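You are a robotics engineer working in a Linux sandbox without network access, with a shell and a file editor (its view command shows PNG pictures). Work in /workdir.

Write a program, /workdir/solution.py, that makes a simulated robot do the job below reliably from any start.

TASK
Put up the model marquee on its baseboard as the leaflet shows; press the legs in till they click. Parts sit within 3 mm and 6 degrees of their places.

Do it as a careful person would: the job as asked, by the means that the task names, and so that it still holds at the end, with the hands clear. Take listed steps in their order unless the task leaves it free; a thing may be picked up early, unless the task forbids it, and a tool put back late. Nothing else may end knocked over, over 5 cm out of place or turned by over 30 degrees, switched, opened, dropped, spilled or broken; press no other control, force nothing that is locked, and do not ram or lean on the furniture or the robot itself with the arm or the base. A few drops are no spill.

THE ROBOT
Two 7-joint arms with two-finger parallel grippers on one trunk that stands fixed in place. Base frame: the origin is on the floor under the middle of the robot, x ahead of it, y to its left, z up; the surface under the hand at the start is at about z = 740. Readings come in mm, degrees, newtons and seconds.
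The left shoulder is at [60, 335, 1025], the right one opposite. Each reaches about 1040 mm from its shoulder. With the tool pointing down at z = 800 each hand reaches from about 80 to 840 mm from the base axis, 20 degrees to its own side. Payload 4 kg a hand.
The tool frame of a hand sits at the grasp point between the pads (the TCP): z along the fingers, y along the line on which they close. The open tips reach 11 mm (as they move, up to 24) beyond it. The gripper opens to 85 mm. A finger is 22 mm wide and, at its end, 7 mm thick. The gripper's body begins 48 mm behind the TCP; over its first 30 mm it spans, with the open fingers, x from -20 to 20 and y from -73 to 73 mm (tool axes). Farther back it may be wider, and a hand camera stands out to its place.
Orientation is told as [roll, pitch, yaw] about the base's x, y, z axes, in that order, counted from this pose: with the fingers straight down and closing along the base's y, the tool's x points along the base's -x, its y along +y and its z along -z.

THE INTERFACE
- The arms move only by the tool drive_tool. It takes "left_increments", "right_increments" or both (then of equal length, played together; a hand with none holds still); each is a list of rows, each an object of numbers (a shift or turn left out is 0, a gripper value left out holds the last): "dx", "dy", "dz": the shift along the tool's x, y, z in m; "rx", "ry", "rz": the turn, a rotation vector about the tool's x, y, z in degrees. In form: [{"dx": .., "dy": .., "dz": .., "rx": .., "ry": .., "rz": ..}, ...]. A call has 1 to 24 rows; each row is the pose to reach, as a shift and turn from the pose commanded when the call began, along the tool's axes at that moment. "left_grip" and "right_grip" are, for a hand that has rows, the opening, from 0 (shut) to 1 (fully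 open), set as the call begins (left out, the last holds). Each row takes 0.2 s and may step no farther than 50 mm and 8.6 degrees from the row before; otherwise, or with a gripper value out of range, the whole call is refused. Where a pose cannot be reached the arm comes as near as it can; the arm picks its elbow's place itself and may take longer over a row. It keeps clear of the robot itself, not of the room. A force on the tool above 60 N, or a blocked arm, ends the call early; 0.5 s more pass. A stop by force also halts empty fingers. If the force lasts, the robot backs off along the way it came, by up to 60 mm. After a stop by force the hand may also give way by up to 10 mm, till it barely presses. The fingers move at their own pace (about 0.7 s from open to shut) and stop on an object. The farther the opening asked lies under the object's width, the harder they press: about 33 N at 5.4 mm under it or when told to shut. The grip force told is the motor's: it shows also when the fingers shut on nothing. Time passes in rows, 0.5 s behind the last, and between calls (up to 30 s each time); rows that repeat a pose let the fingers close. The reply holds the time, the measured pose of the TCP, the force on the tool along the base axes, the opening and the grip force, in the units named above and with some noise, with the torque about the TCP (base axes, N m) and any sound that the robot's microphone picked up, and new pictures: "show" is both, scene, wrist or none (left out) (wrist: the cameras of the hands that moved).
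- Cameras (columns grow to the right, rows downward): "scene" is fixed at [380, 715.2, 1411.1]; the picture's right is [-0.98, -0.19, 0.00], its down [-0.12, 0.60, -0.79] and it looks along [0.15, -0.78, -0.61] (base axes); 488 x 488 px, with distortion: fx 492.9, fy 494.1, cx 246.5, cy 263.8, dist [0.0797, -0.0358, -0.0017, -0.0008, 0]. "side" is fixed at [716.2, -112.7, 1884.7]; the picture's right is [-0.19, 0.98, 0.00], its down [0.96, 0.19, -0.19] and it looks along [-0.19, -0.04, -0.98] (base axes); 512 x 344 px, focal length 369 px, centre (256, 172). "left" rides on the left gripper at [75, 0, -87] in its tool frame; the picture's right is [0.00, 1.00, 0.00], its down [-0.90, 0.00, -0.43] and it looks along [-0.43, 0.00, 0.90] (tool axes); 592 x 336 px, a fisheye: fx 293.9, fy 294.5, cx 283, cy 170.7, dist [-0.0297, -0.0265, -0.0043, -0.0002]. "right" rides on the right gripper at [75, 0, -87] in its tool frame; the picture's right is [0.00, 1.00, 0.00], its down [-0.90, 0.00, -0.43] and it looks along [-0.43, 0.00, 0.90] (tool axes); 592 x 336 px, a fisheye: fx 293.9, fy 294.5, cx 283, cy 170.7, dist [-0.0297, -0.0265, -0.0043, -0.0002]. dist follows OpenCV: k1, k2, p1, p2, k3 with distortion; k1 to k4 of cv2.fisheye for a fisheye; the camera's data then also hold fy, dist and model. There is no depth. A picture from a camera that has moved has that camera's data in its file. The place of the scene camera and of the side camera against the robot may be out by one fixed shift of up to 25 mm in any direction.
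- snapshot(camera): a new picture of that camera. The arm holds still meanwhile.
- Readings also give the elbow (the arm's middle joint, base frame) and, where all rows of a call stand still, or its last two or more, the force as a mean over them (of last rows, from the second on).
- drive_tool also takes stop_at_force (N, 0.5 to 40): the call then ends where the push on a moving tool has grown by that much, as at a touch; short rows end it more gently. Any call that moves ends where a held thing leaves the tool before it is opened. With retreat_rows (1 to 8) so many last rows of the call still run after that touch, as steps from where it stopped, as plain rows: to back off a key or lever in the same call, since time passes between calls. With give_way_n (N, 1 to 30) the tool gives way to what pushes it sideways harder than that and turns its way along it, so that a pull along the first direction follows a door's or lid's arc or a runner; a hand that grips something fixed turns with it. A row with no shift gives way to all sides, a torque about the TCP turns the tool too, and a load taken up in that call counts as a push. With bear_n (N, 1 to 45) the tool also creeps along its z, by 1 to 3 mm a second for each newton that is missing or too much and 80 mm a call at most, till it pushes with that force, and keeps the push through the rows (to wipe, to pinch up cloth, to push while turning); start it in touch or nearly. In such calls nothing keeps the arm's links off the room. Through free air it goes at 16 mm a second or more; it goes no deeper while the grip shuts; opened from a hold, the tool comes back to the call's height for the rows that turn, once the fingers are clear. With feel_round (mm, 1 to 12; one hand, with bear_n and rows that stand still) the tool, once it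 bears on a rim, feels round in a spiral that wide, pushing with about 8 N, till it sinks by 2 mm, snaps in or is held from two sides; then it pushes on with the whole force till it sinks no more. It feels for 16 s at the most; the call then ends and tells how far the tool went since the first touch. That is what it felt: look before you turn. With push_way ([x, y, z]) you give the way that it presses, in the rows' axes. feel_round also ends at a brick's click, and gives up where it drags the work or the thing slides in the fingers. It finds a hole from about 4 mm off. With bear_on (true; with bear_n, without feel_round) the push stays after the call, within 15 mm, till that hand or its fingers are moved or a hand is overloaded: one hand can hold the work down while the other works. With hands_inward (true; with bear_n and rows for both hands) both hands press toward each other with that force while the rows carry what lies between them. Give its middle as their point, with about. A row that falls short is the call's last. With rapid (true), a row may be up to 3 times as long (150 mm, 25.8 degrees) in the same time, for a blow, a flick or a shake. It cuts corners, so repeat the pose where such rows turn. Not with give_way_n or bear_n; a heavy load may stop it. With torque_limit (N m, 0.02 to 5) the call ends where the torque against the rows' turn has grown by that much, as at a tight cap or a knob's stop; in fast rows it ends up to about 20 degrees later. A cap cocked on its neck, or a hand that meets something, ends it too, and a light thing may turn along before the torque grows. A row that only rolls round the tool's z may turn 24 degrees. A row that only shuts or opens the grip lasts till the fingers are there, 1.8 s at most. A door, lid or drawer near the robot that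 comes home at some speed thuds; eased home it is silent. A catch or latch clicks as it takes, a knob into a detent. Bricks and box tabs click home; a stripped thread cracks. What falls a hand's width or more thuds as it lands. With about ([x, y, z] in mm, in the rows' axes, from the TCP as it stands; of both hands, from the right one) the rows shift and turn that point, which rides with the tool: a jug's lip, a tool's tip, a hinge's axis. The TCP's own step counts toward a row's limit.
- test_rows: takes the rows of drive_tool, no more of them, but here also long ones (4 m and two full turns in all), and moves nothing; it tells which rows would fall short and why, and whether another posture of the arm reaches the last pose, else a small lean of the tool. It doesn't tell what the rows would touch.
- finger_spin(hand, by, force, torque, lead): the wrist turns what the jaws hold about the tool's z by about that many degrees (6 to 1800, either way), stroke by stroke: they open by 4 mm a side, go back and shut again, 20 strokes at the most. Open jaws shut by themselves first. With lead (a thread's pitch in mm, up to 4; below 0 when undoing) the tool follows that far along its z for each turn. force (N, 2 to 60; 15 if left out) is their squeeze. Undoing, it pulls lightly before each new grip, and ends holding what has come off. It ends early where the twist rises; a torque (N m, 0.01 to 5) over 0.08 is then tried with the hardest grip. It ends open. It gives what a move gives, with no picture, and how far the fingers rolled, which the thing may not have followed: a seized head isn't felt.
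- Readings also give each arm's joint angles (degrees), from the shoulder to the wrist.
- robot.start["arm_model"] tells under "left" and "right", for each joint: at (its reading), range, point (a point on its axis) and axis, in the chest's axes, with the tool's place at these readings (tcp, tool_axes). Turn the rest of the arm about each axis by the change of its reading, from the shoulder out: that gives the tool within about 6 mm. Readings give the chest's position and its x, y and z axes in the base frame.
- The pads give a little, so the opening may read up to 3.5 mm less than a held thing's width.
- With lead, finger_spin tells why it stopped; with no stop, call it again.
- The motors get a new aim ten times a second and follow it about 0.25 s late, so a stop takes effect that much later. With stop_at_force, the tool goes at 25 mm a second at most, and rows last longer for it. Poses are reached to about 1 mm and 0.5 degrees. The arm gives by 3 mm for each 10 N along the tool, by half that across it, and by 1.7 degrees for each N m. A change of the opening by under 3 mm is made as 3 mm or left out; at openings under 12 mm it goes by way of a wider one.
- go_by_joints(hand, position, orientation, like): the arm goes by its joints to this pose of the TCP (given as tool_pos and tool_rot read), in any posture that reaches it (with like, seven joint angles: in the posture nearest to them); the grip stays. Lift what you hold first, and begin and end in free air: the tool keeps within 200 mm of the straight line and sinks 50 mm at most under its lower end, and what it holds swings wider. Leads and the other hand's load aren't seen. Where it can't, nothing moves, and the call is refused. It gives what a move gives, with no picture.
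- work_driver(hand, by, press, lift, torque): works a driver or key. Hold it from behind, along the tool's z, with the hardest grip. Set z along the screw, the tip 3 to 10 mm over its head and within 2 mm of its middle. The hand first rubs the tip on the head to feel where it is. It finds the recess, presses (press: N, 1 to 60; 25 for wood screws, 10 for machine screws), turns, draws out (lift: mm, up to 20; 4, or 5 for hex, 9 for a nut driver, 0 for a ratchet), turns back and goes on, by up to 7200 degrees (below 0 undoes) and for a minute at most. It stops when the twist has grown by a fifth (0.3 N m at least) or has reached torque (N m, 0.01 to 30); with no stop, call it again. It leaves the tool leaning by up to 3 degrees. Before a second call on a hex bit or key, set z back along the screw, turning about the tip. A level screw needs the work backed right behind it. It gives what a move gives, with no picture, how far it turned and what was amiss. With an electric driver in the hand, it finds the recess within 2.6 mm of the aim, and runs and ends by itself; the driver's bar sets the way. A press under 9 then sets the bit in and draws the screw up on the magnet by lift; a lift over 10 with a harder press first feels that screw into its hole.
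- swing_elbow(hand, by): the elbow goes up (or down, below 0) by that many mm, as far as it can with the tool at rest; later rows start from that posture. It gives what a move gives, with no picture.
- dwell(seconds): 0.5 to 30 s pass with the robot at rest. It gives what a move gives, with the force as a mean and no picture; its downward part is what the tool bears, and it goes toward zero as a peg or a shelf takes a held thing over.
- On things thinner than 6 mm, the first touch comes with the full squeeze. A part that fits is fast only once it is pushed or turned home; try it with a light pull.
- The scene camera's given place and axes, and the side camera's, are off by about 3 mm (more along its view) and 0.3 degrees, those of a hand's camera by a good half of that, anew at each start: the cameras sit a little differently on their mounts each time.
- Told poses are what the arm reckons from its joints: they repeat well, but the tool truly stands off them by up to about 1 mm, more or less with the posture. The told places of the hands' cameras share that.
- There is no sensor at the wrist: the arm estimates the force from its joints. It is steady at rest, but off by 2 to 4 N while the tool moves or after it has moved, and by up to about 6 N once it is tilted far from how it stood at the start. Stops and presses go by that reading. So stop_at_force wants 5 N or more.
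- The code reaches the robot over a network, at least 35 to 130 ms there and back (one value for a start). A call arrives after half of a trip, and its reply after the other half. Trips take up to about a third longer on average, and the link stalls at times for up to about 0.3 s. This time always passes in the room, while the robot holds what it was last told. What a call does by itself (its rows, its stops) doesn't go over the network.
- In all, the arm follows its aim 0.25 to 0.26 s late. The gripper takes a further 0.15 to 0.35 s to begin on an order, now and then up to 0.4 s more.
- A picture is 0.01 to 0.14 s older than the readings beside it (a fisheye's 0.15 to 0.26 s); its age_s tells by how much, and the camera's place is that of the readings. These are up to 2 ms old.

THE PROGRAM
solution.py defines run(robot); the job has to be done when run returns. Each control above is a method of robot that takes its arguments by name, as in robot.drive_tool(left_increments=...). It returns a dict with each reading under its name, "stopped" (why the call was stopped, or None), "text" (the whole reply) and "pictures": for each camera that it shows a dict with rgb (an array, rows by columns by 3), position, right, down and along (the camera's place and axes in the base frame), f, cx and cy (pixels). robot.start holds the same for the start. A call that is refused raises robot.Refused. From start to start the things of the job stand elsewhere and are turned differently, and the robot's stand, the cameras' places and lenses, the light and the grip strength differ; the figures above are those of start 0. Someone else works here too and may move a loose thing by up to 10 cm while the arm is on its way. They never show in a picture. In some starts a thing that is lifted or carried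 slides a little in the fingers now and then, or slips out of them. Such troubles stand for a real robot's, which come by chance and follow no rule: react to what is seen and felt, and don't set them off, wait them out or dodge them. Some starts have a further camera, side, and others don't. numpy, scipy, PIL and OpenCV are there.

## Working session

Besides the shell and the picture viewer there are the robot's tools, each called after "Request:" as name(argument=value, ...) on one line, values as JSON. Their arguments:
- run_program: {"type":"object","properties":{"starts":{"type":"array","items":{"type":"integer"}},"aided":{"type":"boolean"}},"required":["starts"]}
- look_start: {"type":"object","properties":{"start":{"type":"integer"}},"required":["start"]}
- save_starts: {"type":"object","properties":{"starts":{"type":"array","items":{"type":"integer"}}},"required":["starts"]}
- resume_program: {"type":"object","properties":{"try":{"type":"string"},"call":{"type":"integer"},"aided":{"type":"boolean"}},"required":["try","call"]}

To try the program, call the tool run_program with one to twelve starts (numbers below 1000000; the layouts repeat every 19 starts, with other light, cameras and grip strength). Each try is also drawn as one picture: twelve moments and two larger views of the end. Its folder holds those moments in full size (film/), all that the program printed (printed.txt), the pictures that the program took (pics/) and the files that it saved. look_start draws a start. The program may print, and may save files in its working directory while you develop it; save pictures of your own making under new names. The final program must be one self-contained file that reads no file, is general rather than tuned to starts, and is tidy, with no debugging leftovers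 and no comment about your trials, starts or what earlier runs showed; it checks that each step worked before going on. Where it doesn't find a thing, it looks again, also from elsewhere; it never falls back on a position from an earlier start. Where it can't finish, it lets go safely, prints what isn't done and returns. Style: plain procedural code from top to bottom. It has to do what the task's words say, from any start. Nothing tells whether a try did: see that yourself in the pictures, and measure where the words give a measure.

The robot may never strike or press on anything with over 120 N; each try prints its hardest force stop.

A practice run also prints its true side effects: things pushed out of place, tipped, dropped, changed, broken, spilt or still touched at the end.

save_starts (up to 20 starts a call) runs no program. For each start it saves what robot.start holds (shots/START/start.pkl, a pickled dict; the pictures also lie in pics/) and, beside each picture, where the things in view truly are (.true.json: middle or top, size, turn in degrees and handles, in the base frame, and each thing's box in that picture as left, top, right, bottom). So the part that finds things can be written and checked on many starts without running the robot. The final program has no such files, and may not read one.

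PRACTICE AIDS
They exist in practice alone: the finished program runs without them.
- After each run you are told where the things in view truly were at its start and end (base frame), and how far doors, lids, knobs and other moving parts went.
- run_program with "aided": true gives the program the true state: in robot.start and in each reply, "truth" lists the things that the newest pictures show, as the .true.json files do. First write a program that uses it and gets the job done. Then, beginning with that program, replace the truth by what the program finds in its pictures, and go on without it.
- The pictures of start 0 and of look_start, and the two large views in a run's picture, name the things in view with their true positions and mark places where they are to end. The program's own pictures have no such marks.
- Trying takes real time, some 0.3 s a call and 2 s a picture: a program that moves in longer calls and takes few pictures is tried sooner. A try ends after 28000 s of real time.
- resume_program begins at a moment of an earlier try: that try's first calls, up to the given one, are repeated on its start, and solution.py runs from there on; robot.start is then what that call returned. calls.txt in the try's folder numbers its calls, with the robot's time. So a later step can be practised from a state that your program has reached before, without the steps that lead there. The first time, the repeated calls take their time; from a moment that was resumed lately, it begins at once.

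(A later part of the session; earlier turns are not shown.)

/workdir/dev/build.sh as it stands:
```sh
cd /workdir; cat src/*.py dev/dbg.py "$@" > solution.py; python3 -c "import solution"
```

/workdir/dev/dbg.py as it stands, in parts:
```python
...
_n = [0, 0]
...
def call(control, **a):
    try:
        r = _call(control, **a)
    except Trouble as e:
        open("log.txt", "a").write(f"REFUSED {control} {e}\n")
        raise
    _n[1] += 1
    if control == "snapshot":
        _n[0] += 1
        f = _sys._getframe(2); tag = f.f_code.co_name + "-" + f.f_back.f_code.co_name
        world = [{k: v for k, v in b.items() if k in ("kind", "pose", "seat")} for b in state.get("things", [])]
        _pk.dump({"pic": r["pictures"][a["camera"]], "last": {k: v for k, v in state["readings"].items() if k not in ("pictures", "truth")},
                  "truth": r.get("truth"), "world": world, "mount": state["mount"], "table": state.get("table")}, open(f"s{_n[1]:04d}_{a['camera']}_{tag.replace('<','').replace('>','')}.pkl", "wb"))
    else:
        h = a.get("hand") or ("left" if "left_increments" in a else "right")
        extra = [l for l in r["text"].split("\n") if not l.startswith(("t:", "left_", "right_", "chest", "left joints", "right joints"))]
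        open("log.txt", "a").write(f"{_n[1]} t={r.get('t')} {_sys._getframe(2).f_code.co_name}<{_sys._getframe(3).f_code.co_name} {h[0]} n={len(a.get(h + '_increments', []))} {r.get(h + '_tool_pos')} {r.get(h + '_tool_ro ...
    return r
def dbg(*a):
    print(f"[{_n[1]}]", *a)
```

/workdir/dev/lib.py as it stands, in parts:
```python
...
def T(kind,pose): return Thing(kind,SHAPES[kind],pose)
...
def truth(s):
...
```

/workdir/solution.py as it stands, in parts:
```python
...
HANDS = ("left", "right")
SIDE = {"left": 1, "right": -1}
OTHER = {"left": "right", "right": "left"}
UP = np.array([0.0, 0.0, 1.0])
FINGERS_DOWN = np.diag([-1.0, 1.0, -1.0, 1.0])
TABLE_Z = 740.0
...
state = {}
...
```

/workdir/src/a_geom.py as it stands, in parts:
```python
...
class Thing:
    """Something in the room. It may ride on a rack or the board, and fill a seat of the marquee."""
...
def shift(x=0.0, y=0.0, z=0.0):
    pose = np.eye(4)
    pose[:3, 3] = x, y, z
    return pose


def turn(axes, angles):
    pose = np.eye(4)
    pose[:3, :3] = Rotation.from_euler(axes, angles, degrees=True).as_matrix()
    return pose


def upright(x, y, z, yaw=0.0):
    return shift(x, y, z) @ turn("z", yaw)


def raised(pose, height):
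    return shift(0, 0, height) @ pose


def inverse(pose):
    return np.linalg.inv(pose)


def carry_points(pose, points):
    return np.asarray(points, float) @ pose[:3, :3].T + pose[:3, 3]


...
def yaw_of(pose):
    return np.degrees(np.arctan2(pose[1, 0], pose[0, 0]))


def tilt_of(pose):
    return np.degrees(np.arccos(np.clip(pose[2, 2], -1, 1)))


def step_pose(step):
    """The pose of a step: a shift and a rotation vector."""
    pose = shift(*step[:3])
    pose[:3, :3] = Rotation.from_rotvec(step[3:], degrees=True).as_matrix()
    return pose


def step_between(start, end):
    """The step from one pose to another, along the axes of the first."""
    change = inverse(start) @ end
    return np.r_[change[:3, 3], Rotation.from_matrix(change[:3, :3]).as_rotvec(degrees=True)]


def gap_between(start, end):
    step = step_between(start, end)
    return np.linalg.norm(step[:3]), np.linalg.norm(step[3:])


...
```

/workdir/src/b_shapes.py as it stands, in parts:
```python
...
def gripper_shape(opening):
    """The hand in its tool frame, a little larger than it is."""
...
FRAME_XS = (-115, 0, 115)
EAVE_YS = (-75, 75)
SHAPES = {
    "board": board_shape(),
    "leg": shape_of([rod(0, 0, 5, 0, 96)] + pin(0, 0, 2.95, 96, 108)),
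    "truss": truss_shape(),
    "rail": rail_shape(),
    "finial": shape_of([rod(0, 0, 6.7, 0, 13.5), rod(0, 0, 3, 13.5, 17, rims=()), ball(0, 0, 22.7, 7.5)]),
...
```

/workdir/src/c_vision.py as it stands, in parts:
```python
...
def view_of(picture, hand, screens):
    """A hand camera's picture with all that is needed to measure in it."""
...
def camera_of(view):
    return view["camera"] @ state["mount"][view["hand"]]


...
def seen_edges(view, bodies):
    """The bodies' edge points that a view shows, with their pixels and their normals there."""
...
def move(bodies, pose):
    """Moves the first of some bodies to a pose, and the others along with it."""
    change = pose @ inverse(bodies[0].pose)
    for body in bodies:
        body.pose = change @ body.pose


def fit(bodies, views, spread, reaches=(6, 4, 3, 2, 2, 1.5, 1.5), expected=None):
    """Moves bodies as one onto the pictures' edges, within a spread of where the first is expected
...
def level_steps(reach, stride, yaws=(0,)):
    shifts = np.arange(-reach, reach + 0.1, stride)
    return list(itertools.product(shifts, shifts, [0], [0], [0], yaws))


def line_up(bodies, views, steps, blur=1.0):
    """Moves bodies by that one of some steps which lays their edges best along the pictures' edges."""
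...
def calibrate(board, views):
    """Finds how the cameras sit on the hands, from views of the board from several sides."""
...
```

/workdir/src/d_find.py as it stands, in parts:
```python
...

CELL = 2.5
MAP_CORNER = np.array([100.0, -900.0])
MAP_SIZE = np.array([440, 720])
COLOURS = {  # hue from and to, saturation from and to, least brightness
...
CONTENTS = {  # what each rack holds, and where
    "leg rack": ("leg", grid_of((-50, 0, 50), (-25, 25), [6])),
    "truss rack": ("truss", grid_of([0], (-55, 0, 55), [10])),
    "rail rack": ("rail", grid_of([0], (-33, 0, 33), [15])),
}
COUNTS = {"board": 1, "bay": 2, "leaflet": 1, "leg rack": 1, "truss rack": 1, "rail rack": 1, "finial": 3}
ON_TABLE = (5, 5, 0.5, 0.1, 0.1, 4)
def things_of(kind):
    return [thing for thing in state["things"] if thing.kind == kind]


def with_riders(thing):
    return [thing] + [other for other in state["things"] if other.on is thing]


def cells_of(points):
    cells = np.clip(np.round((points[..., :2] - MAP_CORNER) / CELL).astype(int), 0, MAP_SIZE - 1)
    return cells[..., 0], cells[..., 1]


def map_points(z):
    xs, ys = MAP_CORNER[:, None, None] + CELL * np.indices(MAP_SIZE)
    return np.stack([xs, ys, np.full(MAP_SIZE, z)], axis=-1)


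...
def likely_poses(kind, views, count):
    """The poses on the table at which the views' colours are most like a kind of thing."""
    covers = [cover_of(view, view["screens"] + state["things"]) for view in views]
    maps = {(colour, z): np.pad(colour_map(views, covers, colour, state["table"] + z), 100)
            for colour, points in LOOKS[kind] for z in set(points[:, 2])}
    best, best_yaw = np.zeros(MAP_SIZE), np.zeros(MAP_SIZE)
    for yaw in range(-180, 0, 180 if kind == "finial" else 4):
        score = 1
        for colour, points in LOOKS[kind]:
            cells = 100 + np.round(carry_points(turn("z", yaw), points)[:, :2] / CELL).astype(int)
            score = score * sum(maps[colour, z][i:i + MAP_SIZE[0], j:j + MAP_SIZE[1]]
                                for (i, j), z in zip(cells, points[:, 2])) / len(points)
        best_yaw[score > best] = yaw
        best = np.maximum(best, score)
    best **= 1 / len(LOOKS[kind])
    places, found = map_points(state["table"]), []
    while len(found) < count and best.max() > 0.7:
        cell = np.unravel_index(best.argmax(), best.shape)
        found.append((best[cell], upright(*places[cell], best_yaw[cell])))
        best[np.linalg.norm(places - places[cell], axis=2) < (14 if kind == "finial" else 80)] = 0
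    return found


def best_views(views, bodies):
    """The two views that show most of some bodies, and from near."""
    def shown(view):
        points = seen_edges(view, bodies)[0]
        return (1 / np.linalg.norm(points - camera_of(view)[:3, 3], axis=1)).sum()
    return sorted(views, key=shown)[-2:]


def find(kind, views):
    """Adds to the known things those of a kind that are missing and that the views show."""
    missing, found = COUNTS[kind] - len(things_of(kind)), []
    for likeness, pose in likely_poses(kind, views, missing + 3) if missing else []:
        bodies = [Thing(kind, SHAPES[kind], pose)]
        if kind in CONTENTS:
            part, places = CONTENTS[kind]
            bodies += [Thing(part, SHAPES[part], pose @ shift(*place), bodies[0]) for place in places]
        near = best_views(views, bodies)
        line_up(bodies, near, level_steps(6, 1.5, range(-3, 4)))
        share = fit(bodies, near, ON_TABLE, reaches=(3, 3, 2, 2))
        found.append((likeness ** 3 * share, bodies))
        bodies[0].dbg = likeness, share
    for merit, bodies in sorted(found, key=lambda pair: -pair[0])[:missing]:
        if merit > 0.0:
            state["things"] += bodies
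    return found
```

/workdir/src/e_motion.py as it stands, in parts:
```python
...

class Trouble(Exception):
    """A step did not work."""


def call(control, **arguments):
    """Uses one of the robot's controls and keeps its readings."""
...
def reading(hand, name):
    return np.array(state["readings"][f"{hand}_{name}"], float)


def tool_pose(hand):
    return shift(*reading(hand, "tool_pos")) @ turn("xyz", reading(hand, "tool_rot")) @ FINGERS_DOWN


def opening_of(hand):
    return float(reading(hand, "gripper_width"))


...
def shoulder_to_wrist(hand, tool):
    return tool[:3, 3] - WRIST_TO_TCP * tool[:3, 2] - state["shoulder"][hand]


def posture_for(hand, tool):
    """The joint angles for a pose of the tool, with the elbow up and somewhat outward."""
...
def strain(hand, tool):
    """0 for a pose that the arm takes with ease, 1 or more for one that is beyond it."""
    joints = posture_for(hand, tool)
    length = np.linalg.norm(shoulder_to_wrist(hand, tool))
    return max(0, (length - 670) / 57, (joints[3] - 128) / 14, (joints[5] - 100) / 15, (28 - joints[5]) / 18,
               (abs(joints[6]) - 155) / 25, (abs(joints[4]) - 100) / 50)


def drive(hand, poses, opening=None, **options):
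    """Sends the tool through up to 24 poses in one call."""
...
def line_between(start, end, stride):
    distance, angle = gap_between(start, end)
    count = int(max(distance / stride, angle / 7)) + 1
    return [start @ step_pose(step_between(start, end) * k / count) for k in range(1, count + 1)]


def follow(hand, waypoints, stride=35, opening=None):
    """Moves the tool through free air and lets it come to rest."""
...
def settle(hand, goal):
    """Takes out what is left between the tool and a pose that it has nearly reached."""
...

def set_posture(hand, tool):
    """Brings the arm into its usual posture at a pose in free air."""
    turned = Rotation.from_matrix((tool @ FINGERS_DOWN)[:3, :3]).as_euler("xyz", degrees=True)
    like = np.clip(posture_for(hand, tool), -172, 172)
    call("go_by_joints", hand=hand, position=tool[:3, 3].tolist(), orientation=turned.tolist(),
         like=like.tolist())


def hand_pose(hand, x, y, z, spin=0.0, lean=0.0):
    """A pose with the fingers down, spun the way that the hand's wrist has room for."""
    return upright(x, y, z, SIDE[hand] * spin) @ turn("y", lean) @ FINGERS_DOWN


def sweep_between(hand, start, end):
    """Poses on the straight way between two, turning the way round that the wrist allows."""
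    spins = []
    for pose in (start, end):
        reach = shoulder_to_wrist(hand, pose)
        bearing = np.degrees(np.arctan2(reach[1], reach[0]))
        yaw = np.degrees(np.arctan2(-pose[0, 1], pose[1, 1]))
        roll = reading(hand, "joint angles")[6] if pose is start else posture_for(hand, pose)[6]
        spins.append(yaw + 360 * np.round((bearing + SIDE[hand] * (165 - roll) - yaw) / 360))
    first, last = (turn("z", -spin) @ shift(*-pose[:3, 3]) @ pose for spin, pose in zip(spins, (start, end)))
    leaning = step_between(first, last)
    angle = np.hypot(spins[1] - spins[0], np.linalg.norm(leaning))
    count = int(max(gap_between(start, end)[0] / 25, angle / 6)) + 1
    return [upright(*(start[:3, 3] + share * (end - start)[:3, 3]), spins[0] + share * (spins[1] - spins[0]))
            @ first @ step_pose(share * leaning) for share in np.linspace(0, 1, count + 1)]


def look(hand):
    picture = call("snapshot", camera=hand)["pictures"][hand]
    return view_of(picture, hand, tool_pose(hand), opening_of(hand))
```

```bash
cd /workdir; python3 - <<'E'
p='src/e_motion.py'; s=open(p).read()
s=s.replace('''class Trouble(Exception):
    """A step did not work."""


''','')
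a=s.index('def set_posture')
s=s[:a]+'''def lower(hand, goal, stride=4.0, force=7.0):
    """Moves the tool slowly towards a pose, up to a touch. Gives how far above the pose it ends."""
    poses = line_between(tool_pose(hand), goal, stride)
    for part in np.array_split(poses, (len(poses) + 23) // 24):
        if drive(hand, part, stop_at_force=force)["stopped"]:
            break
    return tool_pose(hand)[2, 3] - goal[2, 3]


def set_fingers(hand, opening):
    drive(hand, [tool_pose(hand)] * 2, opening)


'''+s[a:]
a=s.index('def sweep_between')
s=s[:a]+'''def sweep_between(hand, start, end):
    """Poses on the straight way between two, turning the way round that the wrist allows."""
    spins = []
    for pose in (start, end):
        reach = shoulder_to_wrist(hand, pose)
        bearing = np.degrees(np.arctan2(reach[1], reach[0]))
        yaw = np.degrees(np.arctan2(-pose[0, 1], pose[1, 1]))
        joints = reading(hand, "joint angles") if np.allclose(pose, tool_pose(hand)) else posture_for(hand, pose)
        spins.append(yaw + 360 * np.round((bearing + SIDE[hand] * (165 - joints[6]) - yaw) / 360))
    first, last = (turn("z", -spin) @ shift(*-pose[:3, 3]) @ pose for spin, pose in zip(spins, (start, end)))
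    leaning = step_between(first, last)
    angle = np.hypot(spins[1] - spins[0], np.linalg.norm(leaning))
    count = int(max(gap_between(start, end)[0] / 25, angle / 6)) + 1
    return [upright(*(start[:3, 3] + share * (end - start)[:3, 3]), spins[0] + share * (spins[1] - spins[0]))
            @ first @ step_pose(share * leaning) for share in np.linspace(0, 1, count + 1)]


def hand_bodies(hand, tool, opening=None):
    """The hand and what it holds, with the tool at a pose."""
    bodies = [Thing("hand", gripper_shape(round(opening_of(hand) if opening is None else opening)), tool)]
    if state["load"][hand]:
        part, held = state["load"][hand]
        bodies.append(Thing(part.kind, part.shape, tool @ held))
    return bodies


def look(hand):
    picture = call("snapshot", camera=hand)["pictures"][hand]
    view = view_of(picture, hand, hand_bodies(hand, tool_pose(hand)))
    state["view"][hand] = view
    return view


def foresee(hand, tool):
    """The hand's last view, as if its camera stood where a pose of the tool puts it."""
    view = state["view"][hand]
    return dict(view, camera=tool @ inverse(view["screens"][0].pose) @ view["camera"],
                screens=hand_bodies(hand, tool))


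# ---------------------------------------------------------------- keeping clear

def height_map(hand, without=None):
    """The top of all that a hand could meet, for each cell of the map."""
    tops, places = np.full(MAP_SIZE, state["table"], np.float32), map_points(0.0)
    for body in state["things"] + hand_bodies(OTHER[hand], tool_pose(OTHER[hand])):
        for planes, corners in zip(body.shape["hulls"], body.shape["corners"]) if body is not without else []:
            i, j = cells_of(carry_points(body.pose, corners))
            window = np.s_[i.min():i.max() + 1, j.min():j.max() + 1]
            planes = planes @ inverse(body.pose)
            rates = planes[:, 2] + 1e-9
            meets = (CELL / 2 - places[window] @ planes[:, :3].T - planes[:, 3]) / rates
            top, bottom = np.where(rates > 0, meets, 1e9).min(axis=2), np.where(rates < 0, meets, 0).max(axis=2)
            tops[window] = np.maximum(tops[window], top * (top > bottom))
    return tops


def widened(tops, margin):
    return cv2.dilate(tops, cv2.getStructuringElement(cv2.MORPH_ELLIPSE, (2 * round(margin / CELL) + 1,) * 2))


def skin_points(bodies):
    return np.vstack([carry_points(body.pose, body.shape["skin"]) for body in bodies])


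def headroom(tops, points):
    return (points[:, 2] - tops[cells_of(points)]).min()


def route(hand, start, goal, skin, tops):
    """Poses that lead straight up, across above all that is in the way, and straight down."""
    poses, ceiling = sweep_between(hand, start, goal), widened(tops, 15) + 12
    heights = np.array([pose[2, 3] - min(0, headroom(ceiling, carry_points(pose, skin))) for pose in poses])
    heights = np.max([heights, np.r_[heights[1:], 0], np.r_[0, heights[:-1]]], axis=0)
    heights = np.minimum(np.maximum.accumulate(heights), np.maximum.accumulate(heights[::-1])[::-1])
    return [raised(pose, height - pose[2, 3]) for pose, height in zip(poses, heights)] + [goal]


def travel(hand, goal, opening=None):
    skin = skin_points(hand_bodies(hand, np.eye(4)) + hand_bodies(hand, np.eye(4), opening))
    follow(hand, route(hand, tool_pose(hand), goal, skin, height_map(hand)), opening=opening)


def home_of(hand):
    return hand_pose(hand, 480, SIDE[hand] * 340, TABLE_Z + 340, 45)


def park(hand):
    aside = hand_pose(hand, 430, SIDE[hand] * 560, TABLE_Z + 310, 135)
    if gap_between(tool_pose(hand), aside)[0] > 20:
        travel(hand, aside)


def take_turn(hand):
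    """Makes room for one hand's work, and sets its arm right where the elbow has wandered."""
    park(OTHER[hand])
    if np.abs(reading(hand, "joint angles") - posture_for(hand, tool_pose(hand))).max() > 40:
        travel(hand, home_of(hand))
        set_posture(hand, home_of(hand))


def viewpoint(hand, target, spin, distance, slant=0):
    """An easy pose in free air from which the hand points at a target, slanting towards its shoulder."""
    away = target - state["shoulder"][hand]
    bearing = np.degrees(np.arctan2(away[1], away[0]))
    skin, ceiling = skin_points(hand_bodies(hand, np.eye(4))), widened(height_map(hand), 15) + 12
    choices = []
    for tilt in range(-30, 51, 10):
        pose = (upright(*target, bearing) @ turn("y", -tilt) @ hand_pose(hand, 0, 0, distance, spin))
        lift = -min(0, headroom(ceiling, carry_points(pose, skin)))
        pose = raised(pose, lift)
        choices.append((100 * strain(hand, pose) + abs(tilt - slant) + lift / 2, tilt, pose))
    return min(choices)[2]


'''
open(p,'w').write(s)
p='src/d_find.py'; s=open(p).read()
a=s.index('def best_views'); b=s.index('def find(')
s=s[:a]+'''def shown(view, bodies):
    """How much a view shows of some bodies."""
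    points = seen_edges(view, bodies)[0]
    return (1 / np.linalg.norm(points - camera_of(view)[:3, 3], axis=1)).sum()


def best_views(views, bodies):
    return sorted(views, key=lambda view: shown(view, bodies))[-2:]


'''+s[b:]
s=s.replace('''    places, found = map_points(state["table"]), []
''','''    places, found = map_points(state["table"]), []
    best[places[..., 0] > FARTHEST] = 0
''').replace('CELL = 2.5\n','CELL = 2.5\nFARTHEST = 920\n')
open(p,'w').write(s)
E
cat > src/f_survey.py <<'E'
# ---------------------------------------------------------------- taking stock

def nearest_hand(point):
    return "left" if point[1] > 0 else "right"


def look_at(hand, target, spin=20, distance=250, slant=0):
    take_turn(hand)
    travel(hand, viewpoint(hand, np.asarray(target, float), spin, distance, slant))
    return look(hand)


def take_stock():
    """Looks over the table, finds all things and measures how the cameras sit."""
    views = []
    for hand in HANDS:
        set_posture(hand, home_of(hand))
    for hand in HANDS:
        for x, lean in ((600, 0), (370, 10)):
            travel(hand, hand_pose(hand, x, SIDE[hand] * 300, TABLE_Z + 320, 0, lean))
            views.append(look(hand))
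        park(hand)
    for kind in COUNTS:
        find(kind, views)
    board, = things_of("board")
    close = [look_at(hand, board.pose[:3, 3] + 20 * UP, *stand) for hand in HANDS[::-1]
             for stand in ((10, 220, 0), (10, 120, 20), (100, 170, 0), (190, 120, 0), (190, 220, 10))]
    calibrate(board, close)
    state["table"] = board.pose[2, 3]
    for thing in state["things"]:
        if thing.on is None and thing is not board:
            bodies = with_riders(thing)
            move(bodies, upright(*thing.pose[:2, 3], state["table"], yaw_of(thing.pose)))
            fit(bodies, best_views(views + close, bodies), ON_TABLE, reaches=(4, 3, 2, 2))


E
cat > src/g_plan.py <<'E'
# ---------------------------------------------------------------- choosing a grasp

PINCH = {"leg": (0, 0, 82), "truss": (0, 0, 49), "rail": (-40, 0, 7), "finial": (0, 0, 19), "bay": (0, 0, 78)}
WIDTH = {"leg": 10, "truss": 12, "rail": 13, "finial": 15, "bay": 14}
OPENING = {"leg": 28, "truss": 30, "rail": 25, "finial": 31, "bay": 32}
ENTRY = {"leg": 16, "truss": 12, "rail": 22, "finial": 12, "bay": 35}
ROUND = ("leg", "finial")


def like_turns(kind):
    """The turns about its upright that leave a kind of part as it is."""
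    return [turn("z", yaw) for yaw in range(0, 360, 15 if kind in ROUND else 180)]


def grasp_of(kind, lean):
    """The tool's pose on a standing part, leaning about the line on which the fingers close."""
    dip = 11 * (np.cos(np.radians(lean)) + abs(np.sin(np.radians(lean))) - 1)
    return raised(shift(*PINCH[kind]), dip) @ turn("y", lean) @ FINGERS_DOWN @ shift(0, 0, -13)


def awkwardness(hand, tool, opening, ceilings):
    """What it costs to come straight down to a pose: strain of the arm and lack of room."""
    worst = max(strain(hand, tool), strain(hand, raised(tool, 60)))
    if worst >= 1:
        return np.inf
    points = carry_points(tool, gripper_shape(opening)["skin"])
    tight = sum(headroom(ceiling, points) < 0.5 for ceiling in ceilings)
    if tight == len(ceilings):
        return np.inf
    return 3 * worst ** 2 + 0.3 * tight ** 2 + abs(posture_for(hand, tool)[6] - 60) / 1000


def plan_move(parts, target):
    """The hand, the part, the grasp on it and its like turn with which a target pose is best reached."""
    kind, plans = parts[0].kind, []
    turns = like_turns(kind)
    for hand, part in itertools.product(HANDS, parts):
        tops = height_map(hand, part)
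        ceilings = [widened(tops, margin) for margin in (0, 2.5, 5, 12)]
        for lean in range(-40, 41, 10):
            grasps = [like @ grasp_of(kind, lean) for like in turns]
            picks, puts = ([awkwardness(hand, pose @ grasp, OPENING[kind], ceilings) for grasp in grasps]
                           for pose in (part.pose, target))
            plans += [(picks[i] + puts[j] + (lean / 25) ** 2, hand, part, grasps[i], grasps[j], tops)
                      for i in np.argsort(picks)[:2] for j in np.argsort(puts)[:2]]
    best = np.inf, None
    for cost, hand, part, pick, put, tops in sorted(plans, key=lambda plan: plan[0]):
        if cost >= best[0]:
            break
        skin = np.vstack([gripper_shape(WIDTH[kind])["skin"], carry_points(inverse(pick), part.shape["skin"])])
        worst = max(strain(hand, pose) for pose in route(hand, part.pose @ pick, target @ put, skin, tops))
        if worst < 1 and cost + 2 * worst ** 2 < best[0]:
            best = cost + 2 * worst ** 2, (hand, part, pick, put @ inverse(pick))
    if best[1] is None:
        raise Trouble(f"no hand can bring a {kind} to its place")
    return best[1]


E
cat > src/h_job.py <<'E'
# ---------------------------------------------------------------- handling the parts

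SEATS = ([("leg", shift(x, y, 18)) for y in EAVE_YS[::-1] for x in FRAME_XS]
         + [("truss", upright(x, 0, 114, 90)) for x in FRAME_XS]
         + [("rail", shift(0, y, z)) for y, z in ((75, 136), (-75, 136), (0, 176))]
         + [("finial", shift(x, 0, 186)) for x in FRAME_XS]
         + [("bay", shift(x, 0, 125.5)) for x in (-57.5, 57.5)])


def locate(part, views):
    bodies = with_riders(part.on or part)
    line_up(bodies, views, level_steps(6, 1, [0] if bodies[0].kind in ROUND else range(-2, 3)))
    share = fit(bodies, views, ON_TABLE, reaches=(3, 2, 2, 1.5))
    before = part.pose
    own = fit([part], views, (1, 1, 0.2, 0.2, 0.2, 0.01 if part.kind in ROUND else 1), reaches=(3, 2, 1.5, 1.5))
    dbg("locate", part.kind, round(share, 2), round(own, 2), step_between(before, part.pose))
    return share


def pick(hand, part, grasp):
    kind, goal = part.kind, part.pose @ grasp
    take_turn(hand)
    travel(hand, raised(goal, max(55, state["table"] + 150 - goal[2, 3])), OPENING[kind])
    if locate(part, [look(hand)]) < 0.25:
        raise Trouble(f"the {kind} is not where it was")
    goal = part.pose @ grasp
    follow(hand, [raised(goal, tool_pose(hand)[2, 3] - goal[2, 3])])
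    if lower(hand, goal) > 2:
        raise Trouble(f"the fingers met something above the {kind}")
    before = part.pose
    share = fit([part], [look(hand)], (1, 1, 0.1, 0.1, 0.1, 0.01 if kind in ROUND else 1), reaches=(4, 3, 2, 2))
    dbg("close", round(share, 2), step_between(before @ grasp, part.pose @ grasp))
    settle(hand, part.pose @ grasp)
    held = inverse(tool_pose(hand)) @ part.pose
    set_fingers(hand, 0)
    if abs(opening_of(hand) - WIDTH[kind]) > 3.5:
        raise Trouble(f"the fingers did not get the {kind}")
    state["things"].remove(part)
    state["load"][hand] = part, held
    follow(hand, [raised(tool_pose(hand), 40)], stride=8)


def put(hand, seat, like):
    board, = things_of("board")
    part, held = state["load"][hand]
    kind, place = SEATS[seat]
    goal = board.pose @ place @ like @ inverse(held)
    travel(hand, raised(goal, ENTRY[kind] + 25))
    view = look(hand)
    before = board.pose
    share = fit(with_riders(board), [view], (2, 2, 1, 0.15, 0.15, 1), reaches=(4, 3, 2, 1.5, 1.5))
    load = view["screens"][1]
    own = fit([load], [view], (0.5, 0.5, 0.5, 0.5, 0.5, 0.5), reaches=(4, 3, 2, 2))
    dbg("board", round(share, 2), (board.pose @ place - before @ place)[:3, 3], "load", round(own, 2),
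        step_between(tool_pose(hand), load.pose @ inverse(held)), opening_of(hand))
    goal = board.pose @ place @ like @ inverse(held)
    follow(hand, [raised(goal, ENTRY[kind] + 4)], stride=10)
    settle(hand, raised(goal, ENTRY[kind] + 4))
    short = lower(hand, raised(goal, -3), stride=1.5) - 3
    dbg("short", round(short, 1), reading(hand, "wrist_force"), state["readings"]["stopped"])
    if kind == "leg" and short < 9:
        down = -tool_pose(hand)[2, :3]
        lower(hand, tool_pose(hand) @ shift(*down * (7, 7, 14)) @ shift(*down * short), stride=1, force=26)
        dbg("pressed", round(tool_pose(hand)[2, 3] - goal[2, 3], 1), reading(hand, "wrist_force"))
    set_fingers(hand, OPENING[kind])
    state["load"][hand] = None
    part.pose, part.on, part.seat = board.pose @ place @ like, board, seat
    state["things"].append(part)
    follow(hand, [raised(goal, 55)], stride=12)
    own = fit([part], [look(hand)], (1, 1, 1, 1, 1, 0.01 if kind in ROUND else 1), reaches=(4, 3, 2, 1.5, 1.5))
    dbg("placed", round(own, 2), step_between(board.pose @ place @ like, part.pose))
    part.pose = board.pose @ place @ like


def run(robot):
    shoulders = {hand: np.add(robot.start["arm_model"][hand]["point"][1], robot.start["chest position"])
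                 for hand in HANDS}
    state.update(robot=robot, readings=robot.start, shoulder=shoulders, table=TABLE_Z, things=[], view={},
                 mount={hand: np.eye(4) for hand in HANDS}, load=dict.fromkeys(HANDS))
    take_stock()
    dbg(state["table"], [step_between(np.eye(4), state["mount"][hand]) for hand in HANDS])
    board, = things_of("board")
    for seat, (kind, place) in enumerate(SEATS):
        parts = [part for part in things_of(kind) if part.seat is None]
        parts.sort(key=lambda part: gap_between(part.pose, board.pose)[0])
        hand, part, grasp, like = plan_move(parts[:2], board.pose @ place)
        dbg("=====", seat, kind, hand, round(180 - tilt_of(grasp)))
        pick(hand, part, grasp)
        put(hand, seat, like)
    for hand in HANDS:
        park(hand)
E
python3 - <<'E'
p='/workdir/dev/dbg.py'; s=open(p).read()
s=s.replace('''[{k: v for k, v in b.items() if k in ("kind", "pose", "seat")} for b in state.get("things", [])]''','''[dict(kind=b.kind, pose=b.pose, seat=b.seat, on=b.on and b.on.kind) for b in state.get("things", [])]
        load = state["load"][a["camera"]]''').replace('"world": world,','"world": world, "load": load and (load[0].kind, load[1]),')
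s=s.replace('''    print(f"[{_n[1]}]", *a)''','''    print(f"[{_n[1]}]", *a, file=open("dbg.txt", "a"))''')
open(p,'w').write(s)
E
cat > dev/p1.py <<'E'
# offline planner check on the true layouts
from lib import *
def setup(s):
    TT=truth(s); state['things']=[]; state['load']=dict.fromkeys(HANDS); rd={}
    for h in HANDS:
        t=hand_pose(h,430,SIDE[h]*560,1050,135)
        rd.update({h+'_tool_pos':t[:3,3],h+'_tool_rot':[0,0,SIDE[h]*135],h+'_gripper_width':85,h+'_joint angles':posture_for(h,t)})
    state['readings']=rd
    b=TT['board'][0]
    if b[0,1]<0: b=b@turn('z',180)
    board=T('board',b); state['things']+=[board,T('leaflet',upright(b[0,3]+160,b[1,3],740,-90))]
    for k in CONTENTS:
        r=T(k,TT[k][0]); state['things'].append(r)
        state['things']+=[Thing(CONTENTS[k][0],SHAPES[CONTENTS[k][0]],r.pose@shift(*p),r) for p in CONTENTS[k][1]]
    for k in('bay','finial'): state['things']+=[T(k,p) for p in TT[k]]
    return board
if __name__=='__main__':
  for s in range(19)[int(sys.argv[1])::2]:
    board=setup(s); out=[]; t0=time.time()
    for seat,(kind,place) in enumerate(SEATS):
        parts=[p for p in things_of(kind) if p.seat is None]
        parts.sort(key=lambda part: gap_between(part.pose, board.pose)[0])
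        if not parts: out.append('none'); continue
        try:
            hand,part,grasp,like=plan_move(parts[:2],board.pose@place)
            out.append(f"{kind[0]}{hand[0].upper()}{np.degrees(np.arcsin(grasp[2,0])):.0f}")
        except Trouble: out.append(kind+'FAIL'); part=parts[0]
        part.pose,part.on,part.seat=board.pose@place,board,seat
    print(s,round(time.time()-t0),' '.join(out),flush=True)
E
cd dev; export OMP_NUM_THREADS=1 OPENBLAS_NUM_THREADS=1; python3 p1.py 0 > ../tmp/a.txt 2>&1 & python3 p1.py 1; wait; cat ../tmp/a.txt
```

```text
1 15 lL20 lR10 lR0 lL0 lL0 lR10 tL-10 tL-20 tL-30 rR-10 rR10 rR0 fL20 fR10 fR0 bR20 bR10
3 15 lL10 lR10 lR10 lL0 lL0 lL0 tL-20 tL-10 tL-20 rR10 railFAIL rL-10 fL0 fL10 fR10 bR20 bR10
5 15 lL0 lR10 lR10 lL0 lL0 lL10 tL-20 tL0 tL-10 railFAIL railFAIL rL-10 fR10 fR0 fR10 bR10 bR0
7 17 lL0 lR0 lR0 lR0 lR0 lR0 tL-10 tL-10 tL-20 rL10 rL0 rR0 fL0 fR10 fR10 bR0 bR0
9 16 lR20 lR10 lR10 lR0 lR0 lR0 tL-10 tR-30 tR-40 rR10 rR-10 rR10 fR10 fR10 fR0 bR10 bR0
11 18 lL0 lR0 lR0 lR0 lR0 lR0 tL-10 tL0 tR-20 railFAIL rR-10 rR-10 fL0 fL0 fR-10 bR0 bR0
13 18 lL0 lR0 lR0 lL0 lR0 lR0 tL10 tL0 tL-20 railFAIL railFAIL rR-10 fL-10 fR-10 fR10 bR0 bR0
15 16 lL0 lR0 lR0 lL0 lL0 lR10 tL-10 tL-10 tL-20 rR-10 rL10 rR0 fL10 fR0 fR10 bR10 bR0
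17 15 lR10 lR10 lR0 lL0 lR0 lR0 tL-10 tR-20 tR-20 railFAIL rR10 rR0 fR10 fR0 fR0 bR0 bR0
0 15 lL10 lR20 lR10 lL0 lL0 lR10 tL-20 tL-20 tL30 railFAIL rL10 rR-10 fL10 fR10 fR10 bR30 bR20
2 16 lL0 lR0 lR0 lL0 lR0 lR0 tL-10 tL0 tL-10 railFAIL railFAIL rR-10 fL0 fR10 fR-10 bR0 bR0
4 14 lR20 lR20 lR10 lR0 lR0 lR10 tL-20 tL-30 trussFAIL railFAIL railFAIL rR-10 fR20 fR10 fR10 bR20 bR10
6 17 lL0 lR0 lR0 lL0 lR0 lR0 tL-20 tL-10 tR-20 rR10 rR-10 rR-10 fL0 fR0 fR-10 bR0 bR0
8 14 lL20 lR20 lR20 lL0 lL10 lR10 tL-10 tL-30 tL-40 railFAIL railFAIL rL-20 fL10 fR20 fR20 bR40 bR20
10 16 lL10 lR10 lR10 lL0 lL0 lR10 tL-10 tL-10 tL-30 railFAIL rL10 rL-10 fL0 fR10 fR10 bR20 bR10
12 16 lL10 lR10 lR10 lL0 lL0 lL20 tL-10 tL-20 tL-30 rR10 railFAIL rR-10 fR10 fR0 fR0 bR10 bR10
14 16 lL0 lL0 lL20 lL0 lL0 lL0 tL-10 tL-10 tL-20 railFAIL rR0 rL0 fL0 fR10 fR10 bR10 bR0
16 15 lL0 lL10 lR10 lL0 lL0 lL0 tL-10 tL-10 tL-10 railFAIL rR10 rL0 fL-10 fL0 fR0 bR20 bR10
18 15 lL0 lL0 lR10 lL0 lL0 lL0 tL-10 tL-10 tL-10 rL-10 rL0 rL-10 fL0 fR10 fR10 bR20 bR10
```

```bash
cd /workdir; python3 - <<'E'
p='src/g_plan.py'; s=open(p).read()
s=s.replace('(-40, 0, 7)','(-40, 0, 9)').replace('"rail": 25','"rail": 23')
open(p,'w').write(s)
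p='src/h_job.py'; s=open(p).read()
s=s.replace('upright(x, 0, 114, 90)) for x in FRAME_XS]','upright(x, 0, 114, 90)) for x in FRAME_XS[::-1]]')
open(p,'w').write(s)
E
cd dev; export OMP_NUM_THREADS=1 OPENBLAS_NUM_THREADS=1; python3 p1.py 0 > ../tmp/a.txt 2>&1 & python3 p1.py 1 | cut -d' ' -f1,9-14; wait; cat ../tmp/a.txt| cut -d' ' -f1,9-14; bash build.sh
```

```text
1 tR-30 tL-20 tL-10 rR-20 rR0 rR0
3 tL-20 tL-10 tL0 rR-10 rL0 rL-10
5 tL-20 tL0 tL0 rL-10 rL0 rL-10
7 tL-20 tL-10 tL0 rR0 rL0 rR0
9 tR-30 tL-30 tL-10 rR-10 rR0 rR-10
11 tR-20 tL-10 tL0 rR0 rR0 rR-10
13 tR-20 tL-10 tL0 rR0 rR0 rR0
15 tR-20 tL-10 tL0 rR0 rL0 rR0
17 tR-20 tR-20 tL-10 rR-10 rR-10 rR0
0 tL-30 tL-20 tL-10 rR-20 rR0 rR-10
2 tL-10 tL0 tL0 rR0 rR0 rR-10
4 tR-30 tL-30 tL20 rR-20 rR0 rR-10
6 tR-20 tL-10 tL0 rR10 rR0 rR-10
8 tR-30 tL-30 tL-10 railFAIL rR0 rL-20
10 tR-30 tL-10 tL0 rL-20 rR0 rL-10
12 tR-30 tL-20 tL0 rR-10 rR0 rR-10
14 tL-20 tL-10 tL0 rL0 rR0 rL0
16 tL-10 tL-10 tL0 rL-10 rL0 rL-10
18 tL-10 tL-10 tL0 rL0 rR0 rL-10
```

Request:
run_program(starts=[5], aided=true)

```text
start 5: the program crashed; ended at 136 s after 58 calls; force stops 0; side effects: none; picture: runs/005_start5/film.png
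truly, at the start (base frame, mm): model baseboard middle [558.0, 5.0, 757.0], turned -91.0 degrees; roof truss middle [594.0, 344.0, 792.0], turned -105.0 degrees; roof truss middle [580.0, 291.0, 792.0], turned -105.0 degrees; roof truss middle [566.0, 238.0, 792.0], turned -105.0 degrees; roof rail middle [331.0, 15.0, 760.0], turned -99.0 degrees; roof rail middle [364.0, 10.0, 760.0], turned -99.0 degrees; roof rail middle [397.0, 5.0, 760.0], turned -99.0 degrees; ball finial middle [705.0, -243.0, 755.0], turned 58.0 degrees; ball finial middle [426.0, -336.0, 755.0], turned 133.0 degrees; ball finial middle [508.0, -470.0, 755.0], turned 4.0 degrees; striped roof bay middle [535.0, -226.0, 780.0], turned 87.0 degrees; striped roof bay middle [597.0, -386.0, 780.0], turned 83.0 degrees; marquee leg middle [373.0, 350.0, 800.0], turned -98.0 degrees; marquee leg middle [366.0, 300.0, 800.0], turned -98.0 degrees; marquee leg middle [359.0, 251.0, 800.0], turned -98.0 degrees; marquee leg middle [323.0, 356.0, 800.0], turned -98.0 degrees
truly, at the end (base frame, mm): model baseboard middle [558.0, 5.0, 757.0], turned -91.0 degrees; roof truss middle [594.0, 344.0, 792.0], turned -105.0 degrees; roof truss middle [580.0, 291.0, 792.0], turned -105.0 degrees; roof truss middle [566.0, 238.0, 792.0], turned -105.0 degrees; roof rail middle [331.0, 15.0, 760.0], turned -99.0 degrees; roof rail middle [364.0, 10.0, 760.0], turned -99.0 degrees; roof rail middle [397.0, 5.0, 760.0], turned -99.0 degrees; ball finial middle [705.0, -243.0, 755.0], turned 58.0 degrees; ball finial middle [426.0, -336.0, 755.0], turned 133.0 degrees; ball finial middle [508.0, -470.0, 755.0], turned 4.0 degrees; striped roof bay middle [535.0, -226.0, 780.0], turned 87.0 degrees; striped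 roof bay middle [597.0, -386.0, 780.0], turned 83.0 degrees; marquee leg middle [373.0, 350.0, 800.0], turned -98.0 degrees; marquee leg middle [366.0, 300.0, 800.0], turned -98.0 degrees; marquee leg middle [636.0, 118.0, 812.0], turned -75.0 degrees; marquee leg middle [323.0, 356.0, 800.0], turned -98.0 degrees
Traceback (most recent call last):
  File "solution.py", line 1041, in run
    put(hand, seat, like)
    ~~~^^^^^^^^^^^^^^^^^^
  File "solution.py", line 1021, in put
    follow(hand, [raised(goal, 55)], stride=12)
    ~~~~~~^^^^^^^^^^^^^^^^^^^^^^^^^^^^^^^^^^^^^
  File "solution.py", line 705, in follow
    raise Trouble(f"the {hand} arm fell {distance:.0f} mm and {angle:.0f} degrees short"
<run_path>.Trouble: the left arm fell 13 mm and 1 degrees short (out of reach)
```

```bash
cd /workdir; cat runs/005_start5/dbg.txt; tail -18 runs/005_start5/log.txt; tail -5 runs/005_start5/calls.txt | cut -c1-400
```

```text
[38] 739.6606133640415 [array([ 0.22,  0.38,  4.68, -0.04,  0.24, -0.03]), array([-0.78,  0.03,  1.74, -0.09,  0.19, -0.2 ])]
[38] ===== 0 leg left 0
[40] locate leg 0.53 0.35 [-0.05  0.16  0.01  0.06 -0.04  0.  ]
[43] close 0.51 [ 0.06 -0.31  0.    0.01  0.   -0.  ]
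[50] board 0.73 [ 0.36 -0.57  0.43] load 0.38 [ 0.3  -0.43 -0.01 -0.1  -0.22 -0.  ] 10.0
[55] short 0.6 [ 3.1 -0.2  1.6] stopped in row 16 (left hand): the force on the tool changed by as much as was asked; the commanded pose now lies on the row's line, as far along as the tool got
[56] pressed -0.8 [-0.6  2.3 20.1]
37 t=95.0 follow<travel l n=9 [524.1, 24.0, 979.6] [1.9, 10.1, 156.8] F=[2.5, 1.0, 0.7] w=85.2 J=[ 17  32 -28  80  17  61 -23] 
39 t=103.5 follow<travel l n=19 [358.0, 249.3, 895.6] [0.0, -0.3, 67.4] F=[2.5, 0.1, 0.2] w=27.5 J=[-30  23 -57 123  26  48  68] 
41 t=104.8 follow<pick l n=3 [359.7, 250.8, 895.5] [0.0, 0.2, 67.4] F=[1.2, 0.6, 1.6] w=27.5 J=[-30  23 -58 122  26  48  69] 
42 t=108.2 lower<pick l n=14 [359.4, 250.5, 840.3] [0.1, -0.2, 67.8] F=[3.5, 0.2, 0.5] w=27.5 J=[-21  29 -48 127  36  38  60] 
44 t=109.4 follow<settle l n=3 [360.6, 250.5, 840.5] [-0.3, 0.1, 67.5] F=[1.7, 0.2, -0.1] w=27.5 J=[-22  29 -48 127  36  38  60] 
45 t=110.6 follow<settle l n=3 [359.6, 251.1, 840.5] [-0.3, 0.1, 67.5] F=[2.2, 0.4, -0.4] w=27.5 J=[-22  29 -48 127  36  38  60] 
46 t=111.8 follow<settle l n=3 [359.4, 249.7, 840.5] [0.2, -0.3, 67.5] F=[1.1, 0.1, 0.6] w=27.5 J=[-21  29 -48 127  36  39  60] 
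47 t=113.3 set_fingers<pick l n=2 [359.4, 249.7, 840.5] [0.2, -0.3, 67.5] F=[1.2, 0.1, 0.5] w=10.0 J=[-21  29 -48 127  36  39  60] 
48 t=115.3 follow<pick l n=7 [359.5, 250.0, 881.0] [0.2, -0.3, 67.5] F=[2.3, 1.2, -2.1] w=10.0 J=[-27  24 -54 124  29  46  66] 
49 t=119.3 follow<travel l n=17 [636.0, 116.9, 893.4] [0.2, -0.1, 88.6] F=[1.2, 0.8, -1.0] w=10.0 J=[  5  54 -38  58  31  77  54] 
51 t=121.0 follow<put l n=5 [636.4, 116.9, 873.4] [0.2, -0.1, 88.6] F=[2.7, 0.2, 0.7] w=10.0 J=[  5  55 -38  60  32  74  53] 
52 t=122.1 follow<settle l n=3 [636.0, 116.3, 873.5] [0.1, -0.6, 89.1] F=[2.5, -0.4, 1.2] w=10.0 J=[  5  55 -38  60  32  74  52] 
53 t=123.3 follow<settle l n=3 [636.1, 116.6, 872.9] [0.7, -0.2, 88.6] F=[4.2, 0.6, 1.1] w=10.0 J=[  5  56 -38  59  32  75  53] 
54 t=124.5 follow<settle l n=3 [636.0, 116.7, 873.0] [0.2, -0.1, 88.6] F=[3.8, 0.5, 0.8] w=10.0 J=[  5  55 -38  60  32  74  53] 
55 t=128.6 lower<put l n=16 [636.2, 116.7, 853.7] [0.2, -0.2, 89.1] F=[3.1, -0.2, 1.6] w=10.0 J=[  5  56 -37  61  32  72  52] ["stopped in row 16 (left hand): the force on the tool changed by as much as was asked; the commanded pose now lies on the row's line, as far along as the tool got"]
56 t=132.2 lower<put l n=15 [636.8, 116.4, 852.3] [0.1, -0.1, 89.2] F=[-0.6, 2.3, 20.1] w=10.0 J=[  5  57 -37  62  32  71  52] ['heard: snap']
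57 t=134.4 set_fingers<put l n=2 [636.1, 117.0, 852.5] [0.2, -0.1, 89.1] F=[3.1, 0.8, 0.1] w=28.5 J=[  5  56 -37  62  32  71  52] 
58 t=136.3 follow<put l n=7 [635.6, 115.3, 894.8] [0.5, -0.7, 88.6] F=[0.0, 1.0, 1.4] w=28.5 J=[  6  54 -37  58  31  78  54] 
54 124.5 s drive_tool
55 128.6 s drive_tool
56 132.2 s drive_tool
57 134.4 s drive_tool
58 136.3 s drive_tool
```

```bash
cd /workdir; cat > dev/t_err.py <<'E'
def run(robot):
    shoulders = {hand: np.add(robot.start["arm_model"][hand]["point"][1], robot.start["chest position"]) for hand in HANDS}
    state.update(robot=robot, readings=robot.start, shoulder=shoulders, table=TABLE_Z, things=[], view={}, mount={hand: np.eye(4) for hand in HANDS}, load=dict.fromkeys(HANDS))
    h = "left"
    P0 = hand_pose(h, 600, 150, 1000, 0)
    set_posture(h, P0)
    cmd = [P0]
    def go(tag, step, n=1, hold=1, **o):
        step = np.array(step, float)
        rows = [dict(zip(("dx", "dy", "dz", "rx", "ry", "rz"), (step * min(k + 1, n) / n / [1000, 1000, 1000, 1, 1, 1]).tolist())) for k in range(n + hold)]
        call("drive_tool", left_increments=rows, **o)
        cmd[0] = cmd[0] @ step_pose(step)
        dbg(tag, step_between(P0, cmd[0]), step_between(cmd[0], tool_pose(h)))
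    go("0", [0] * 6)
    for k in range(12): go("A", [0.15, 0, 0, 0, 0, 0])
    for k in range(6): go("B", [-0.3, 0, 0, 0, 0, 0])
    for k in range(5):
        go("C", [0, 0, 20, 0, 0, 0], 4); go("C", [0, 0, -20, 0, 0, 0], 4)
    for k in range(4):
        go("D", [0, 0, 20, 0, 0, 0], 12, 0, stop_at_force=8); go("D", [0, 0, -20, 0, 0, 0], 12, 0, stop_at_force=8)
    for k in range(10): go("E", [0, 0, 0, 0, 0.1, 0])
    for k in range(8): go("F", [0, 0, 2, 0, 0, 0])
    for k in range(3): go("G", [0] * 6)
    open("text.txt", "w").write(state["readings"]["text"] + str(list(state["readings"])))
E
bash dev/build.sh dev/t_err.py
```

```text
(no output)
```

Request:
run_program(starts=[5], aided=true)

```text
start 5: the program ran to its end; ended at 85 s after 59 calls; force stops 0; side effects: none; picture: runs/006_start5/film.png
truly, at the start (base frame, mm): model baseboard middle [558.0, 5.0, 757.0], turned -91.0 degrees; roof truss middle [594.0, 344.0, 792.0], turned -105.0 degrees; roof truss middle [580.0, 291.0, 792.0], turned -105.0 degrees; roof truss middle [566.0, 238.0, 792.0], turned -105.0 degrees; roof rail middle [331.0, 15.0, 760.0], turned -99.0 degrees; roof rail middle [364.0, 10.0, 760.0], turned -99.0 degrees; roof rail middle [397.0, 5.0, 760.0], turned -99.0 degrees; ball finial middle [705.0, -243.0, 755.0], turned 58.0 degrees; ball finial middle [426.0, -336.0, 755.0], turned 133.0 degrees; ball finial middle [508.0, -470.0, 755.0], turned 4.0 degrees; striped roof bay middle [535.0, -226.0, 780.0], turned 87.0 degrees; striped roof bay middle [597.0, -386.0, 780.0], turned 83.0 degrees; marquee leg middle [373.0, 350.0, 800.0], turned -98.0 degrees; marquee leg middle [366.0, 300.0, 800.0], turned -98.0 degrees; marquee leg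 middle [359.0, 251.0, 800.0], turned -98.0 degrees; marquee leg middle [323.0, 356.0, 800.0], turned -98.0 degrees
truly, at the end (base frame, mm): model baseboard middle [558.0, 5.0, 757.0], turned -91.0 degrees; roof truss middle [594.0, 344.0, 792.0], turned -105.0 degrees; roof truss middle [580.0, 291.0, 792.0], turned -105.0 degrees; roof truss middle [566.0, 238.0, 792.0], turned -105.0 degrees; roof rail middle [331.0, 15.0, 760.0], turned -99.0 degrees; roof rail middle [364.0, 10.0, 760.0], turned -99.0 degrees; roof rail middle [397.0, 5.0, 760.0], turned -99.0 degrees; ball finial middle [705.0, -243.0, 755.0], turned 58.0 degrees; ball finial middle [426.0, -336.0, 755.0], turned 133.0 degrees; ball finial middle [508.0, -470.0, 755.0], turned 4.0 degrees; striped roof bay middle [535.0, -226.0, 780.0], turned 87.0 degrees; striped roof bay middle [597.0, -386.0, 780.0], turned 83.0 degrees; marquee leg middle [373.0, 350.0, 800.0], turned -98.0 degrees; marquee leg middle [366.0, 300.0, 800.0], turned -98.0 degrees; marquee leg middle [359.0, 251.0, 800.0], turned -98.0 degrees; marquee leg middle [323.0, 356.0, 800.0], turned -98.0 degrees
```

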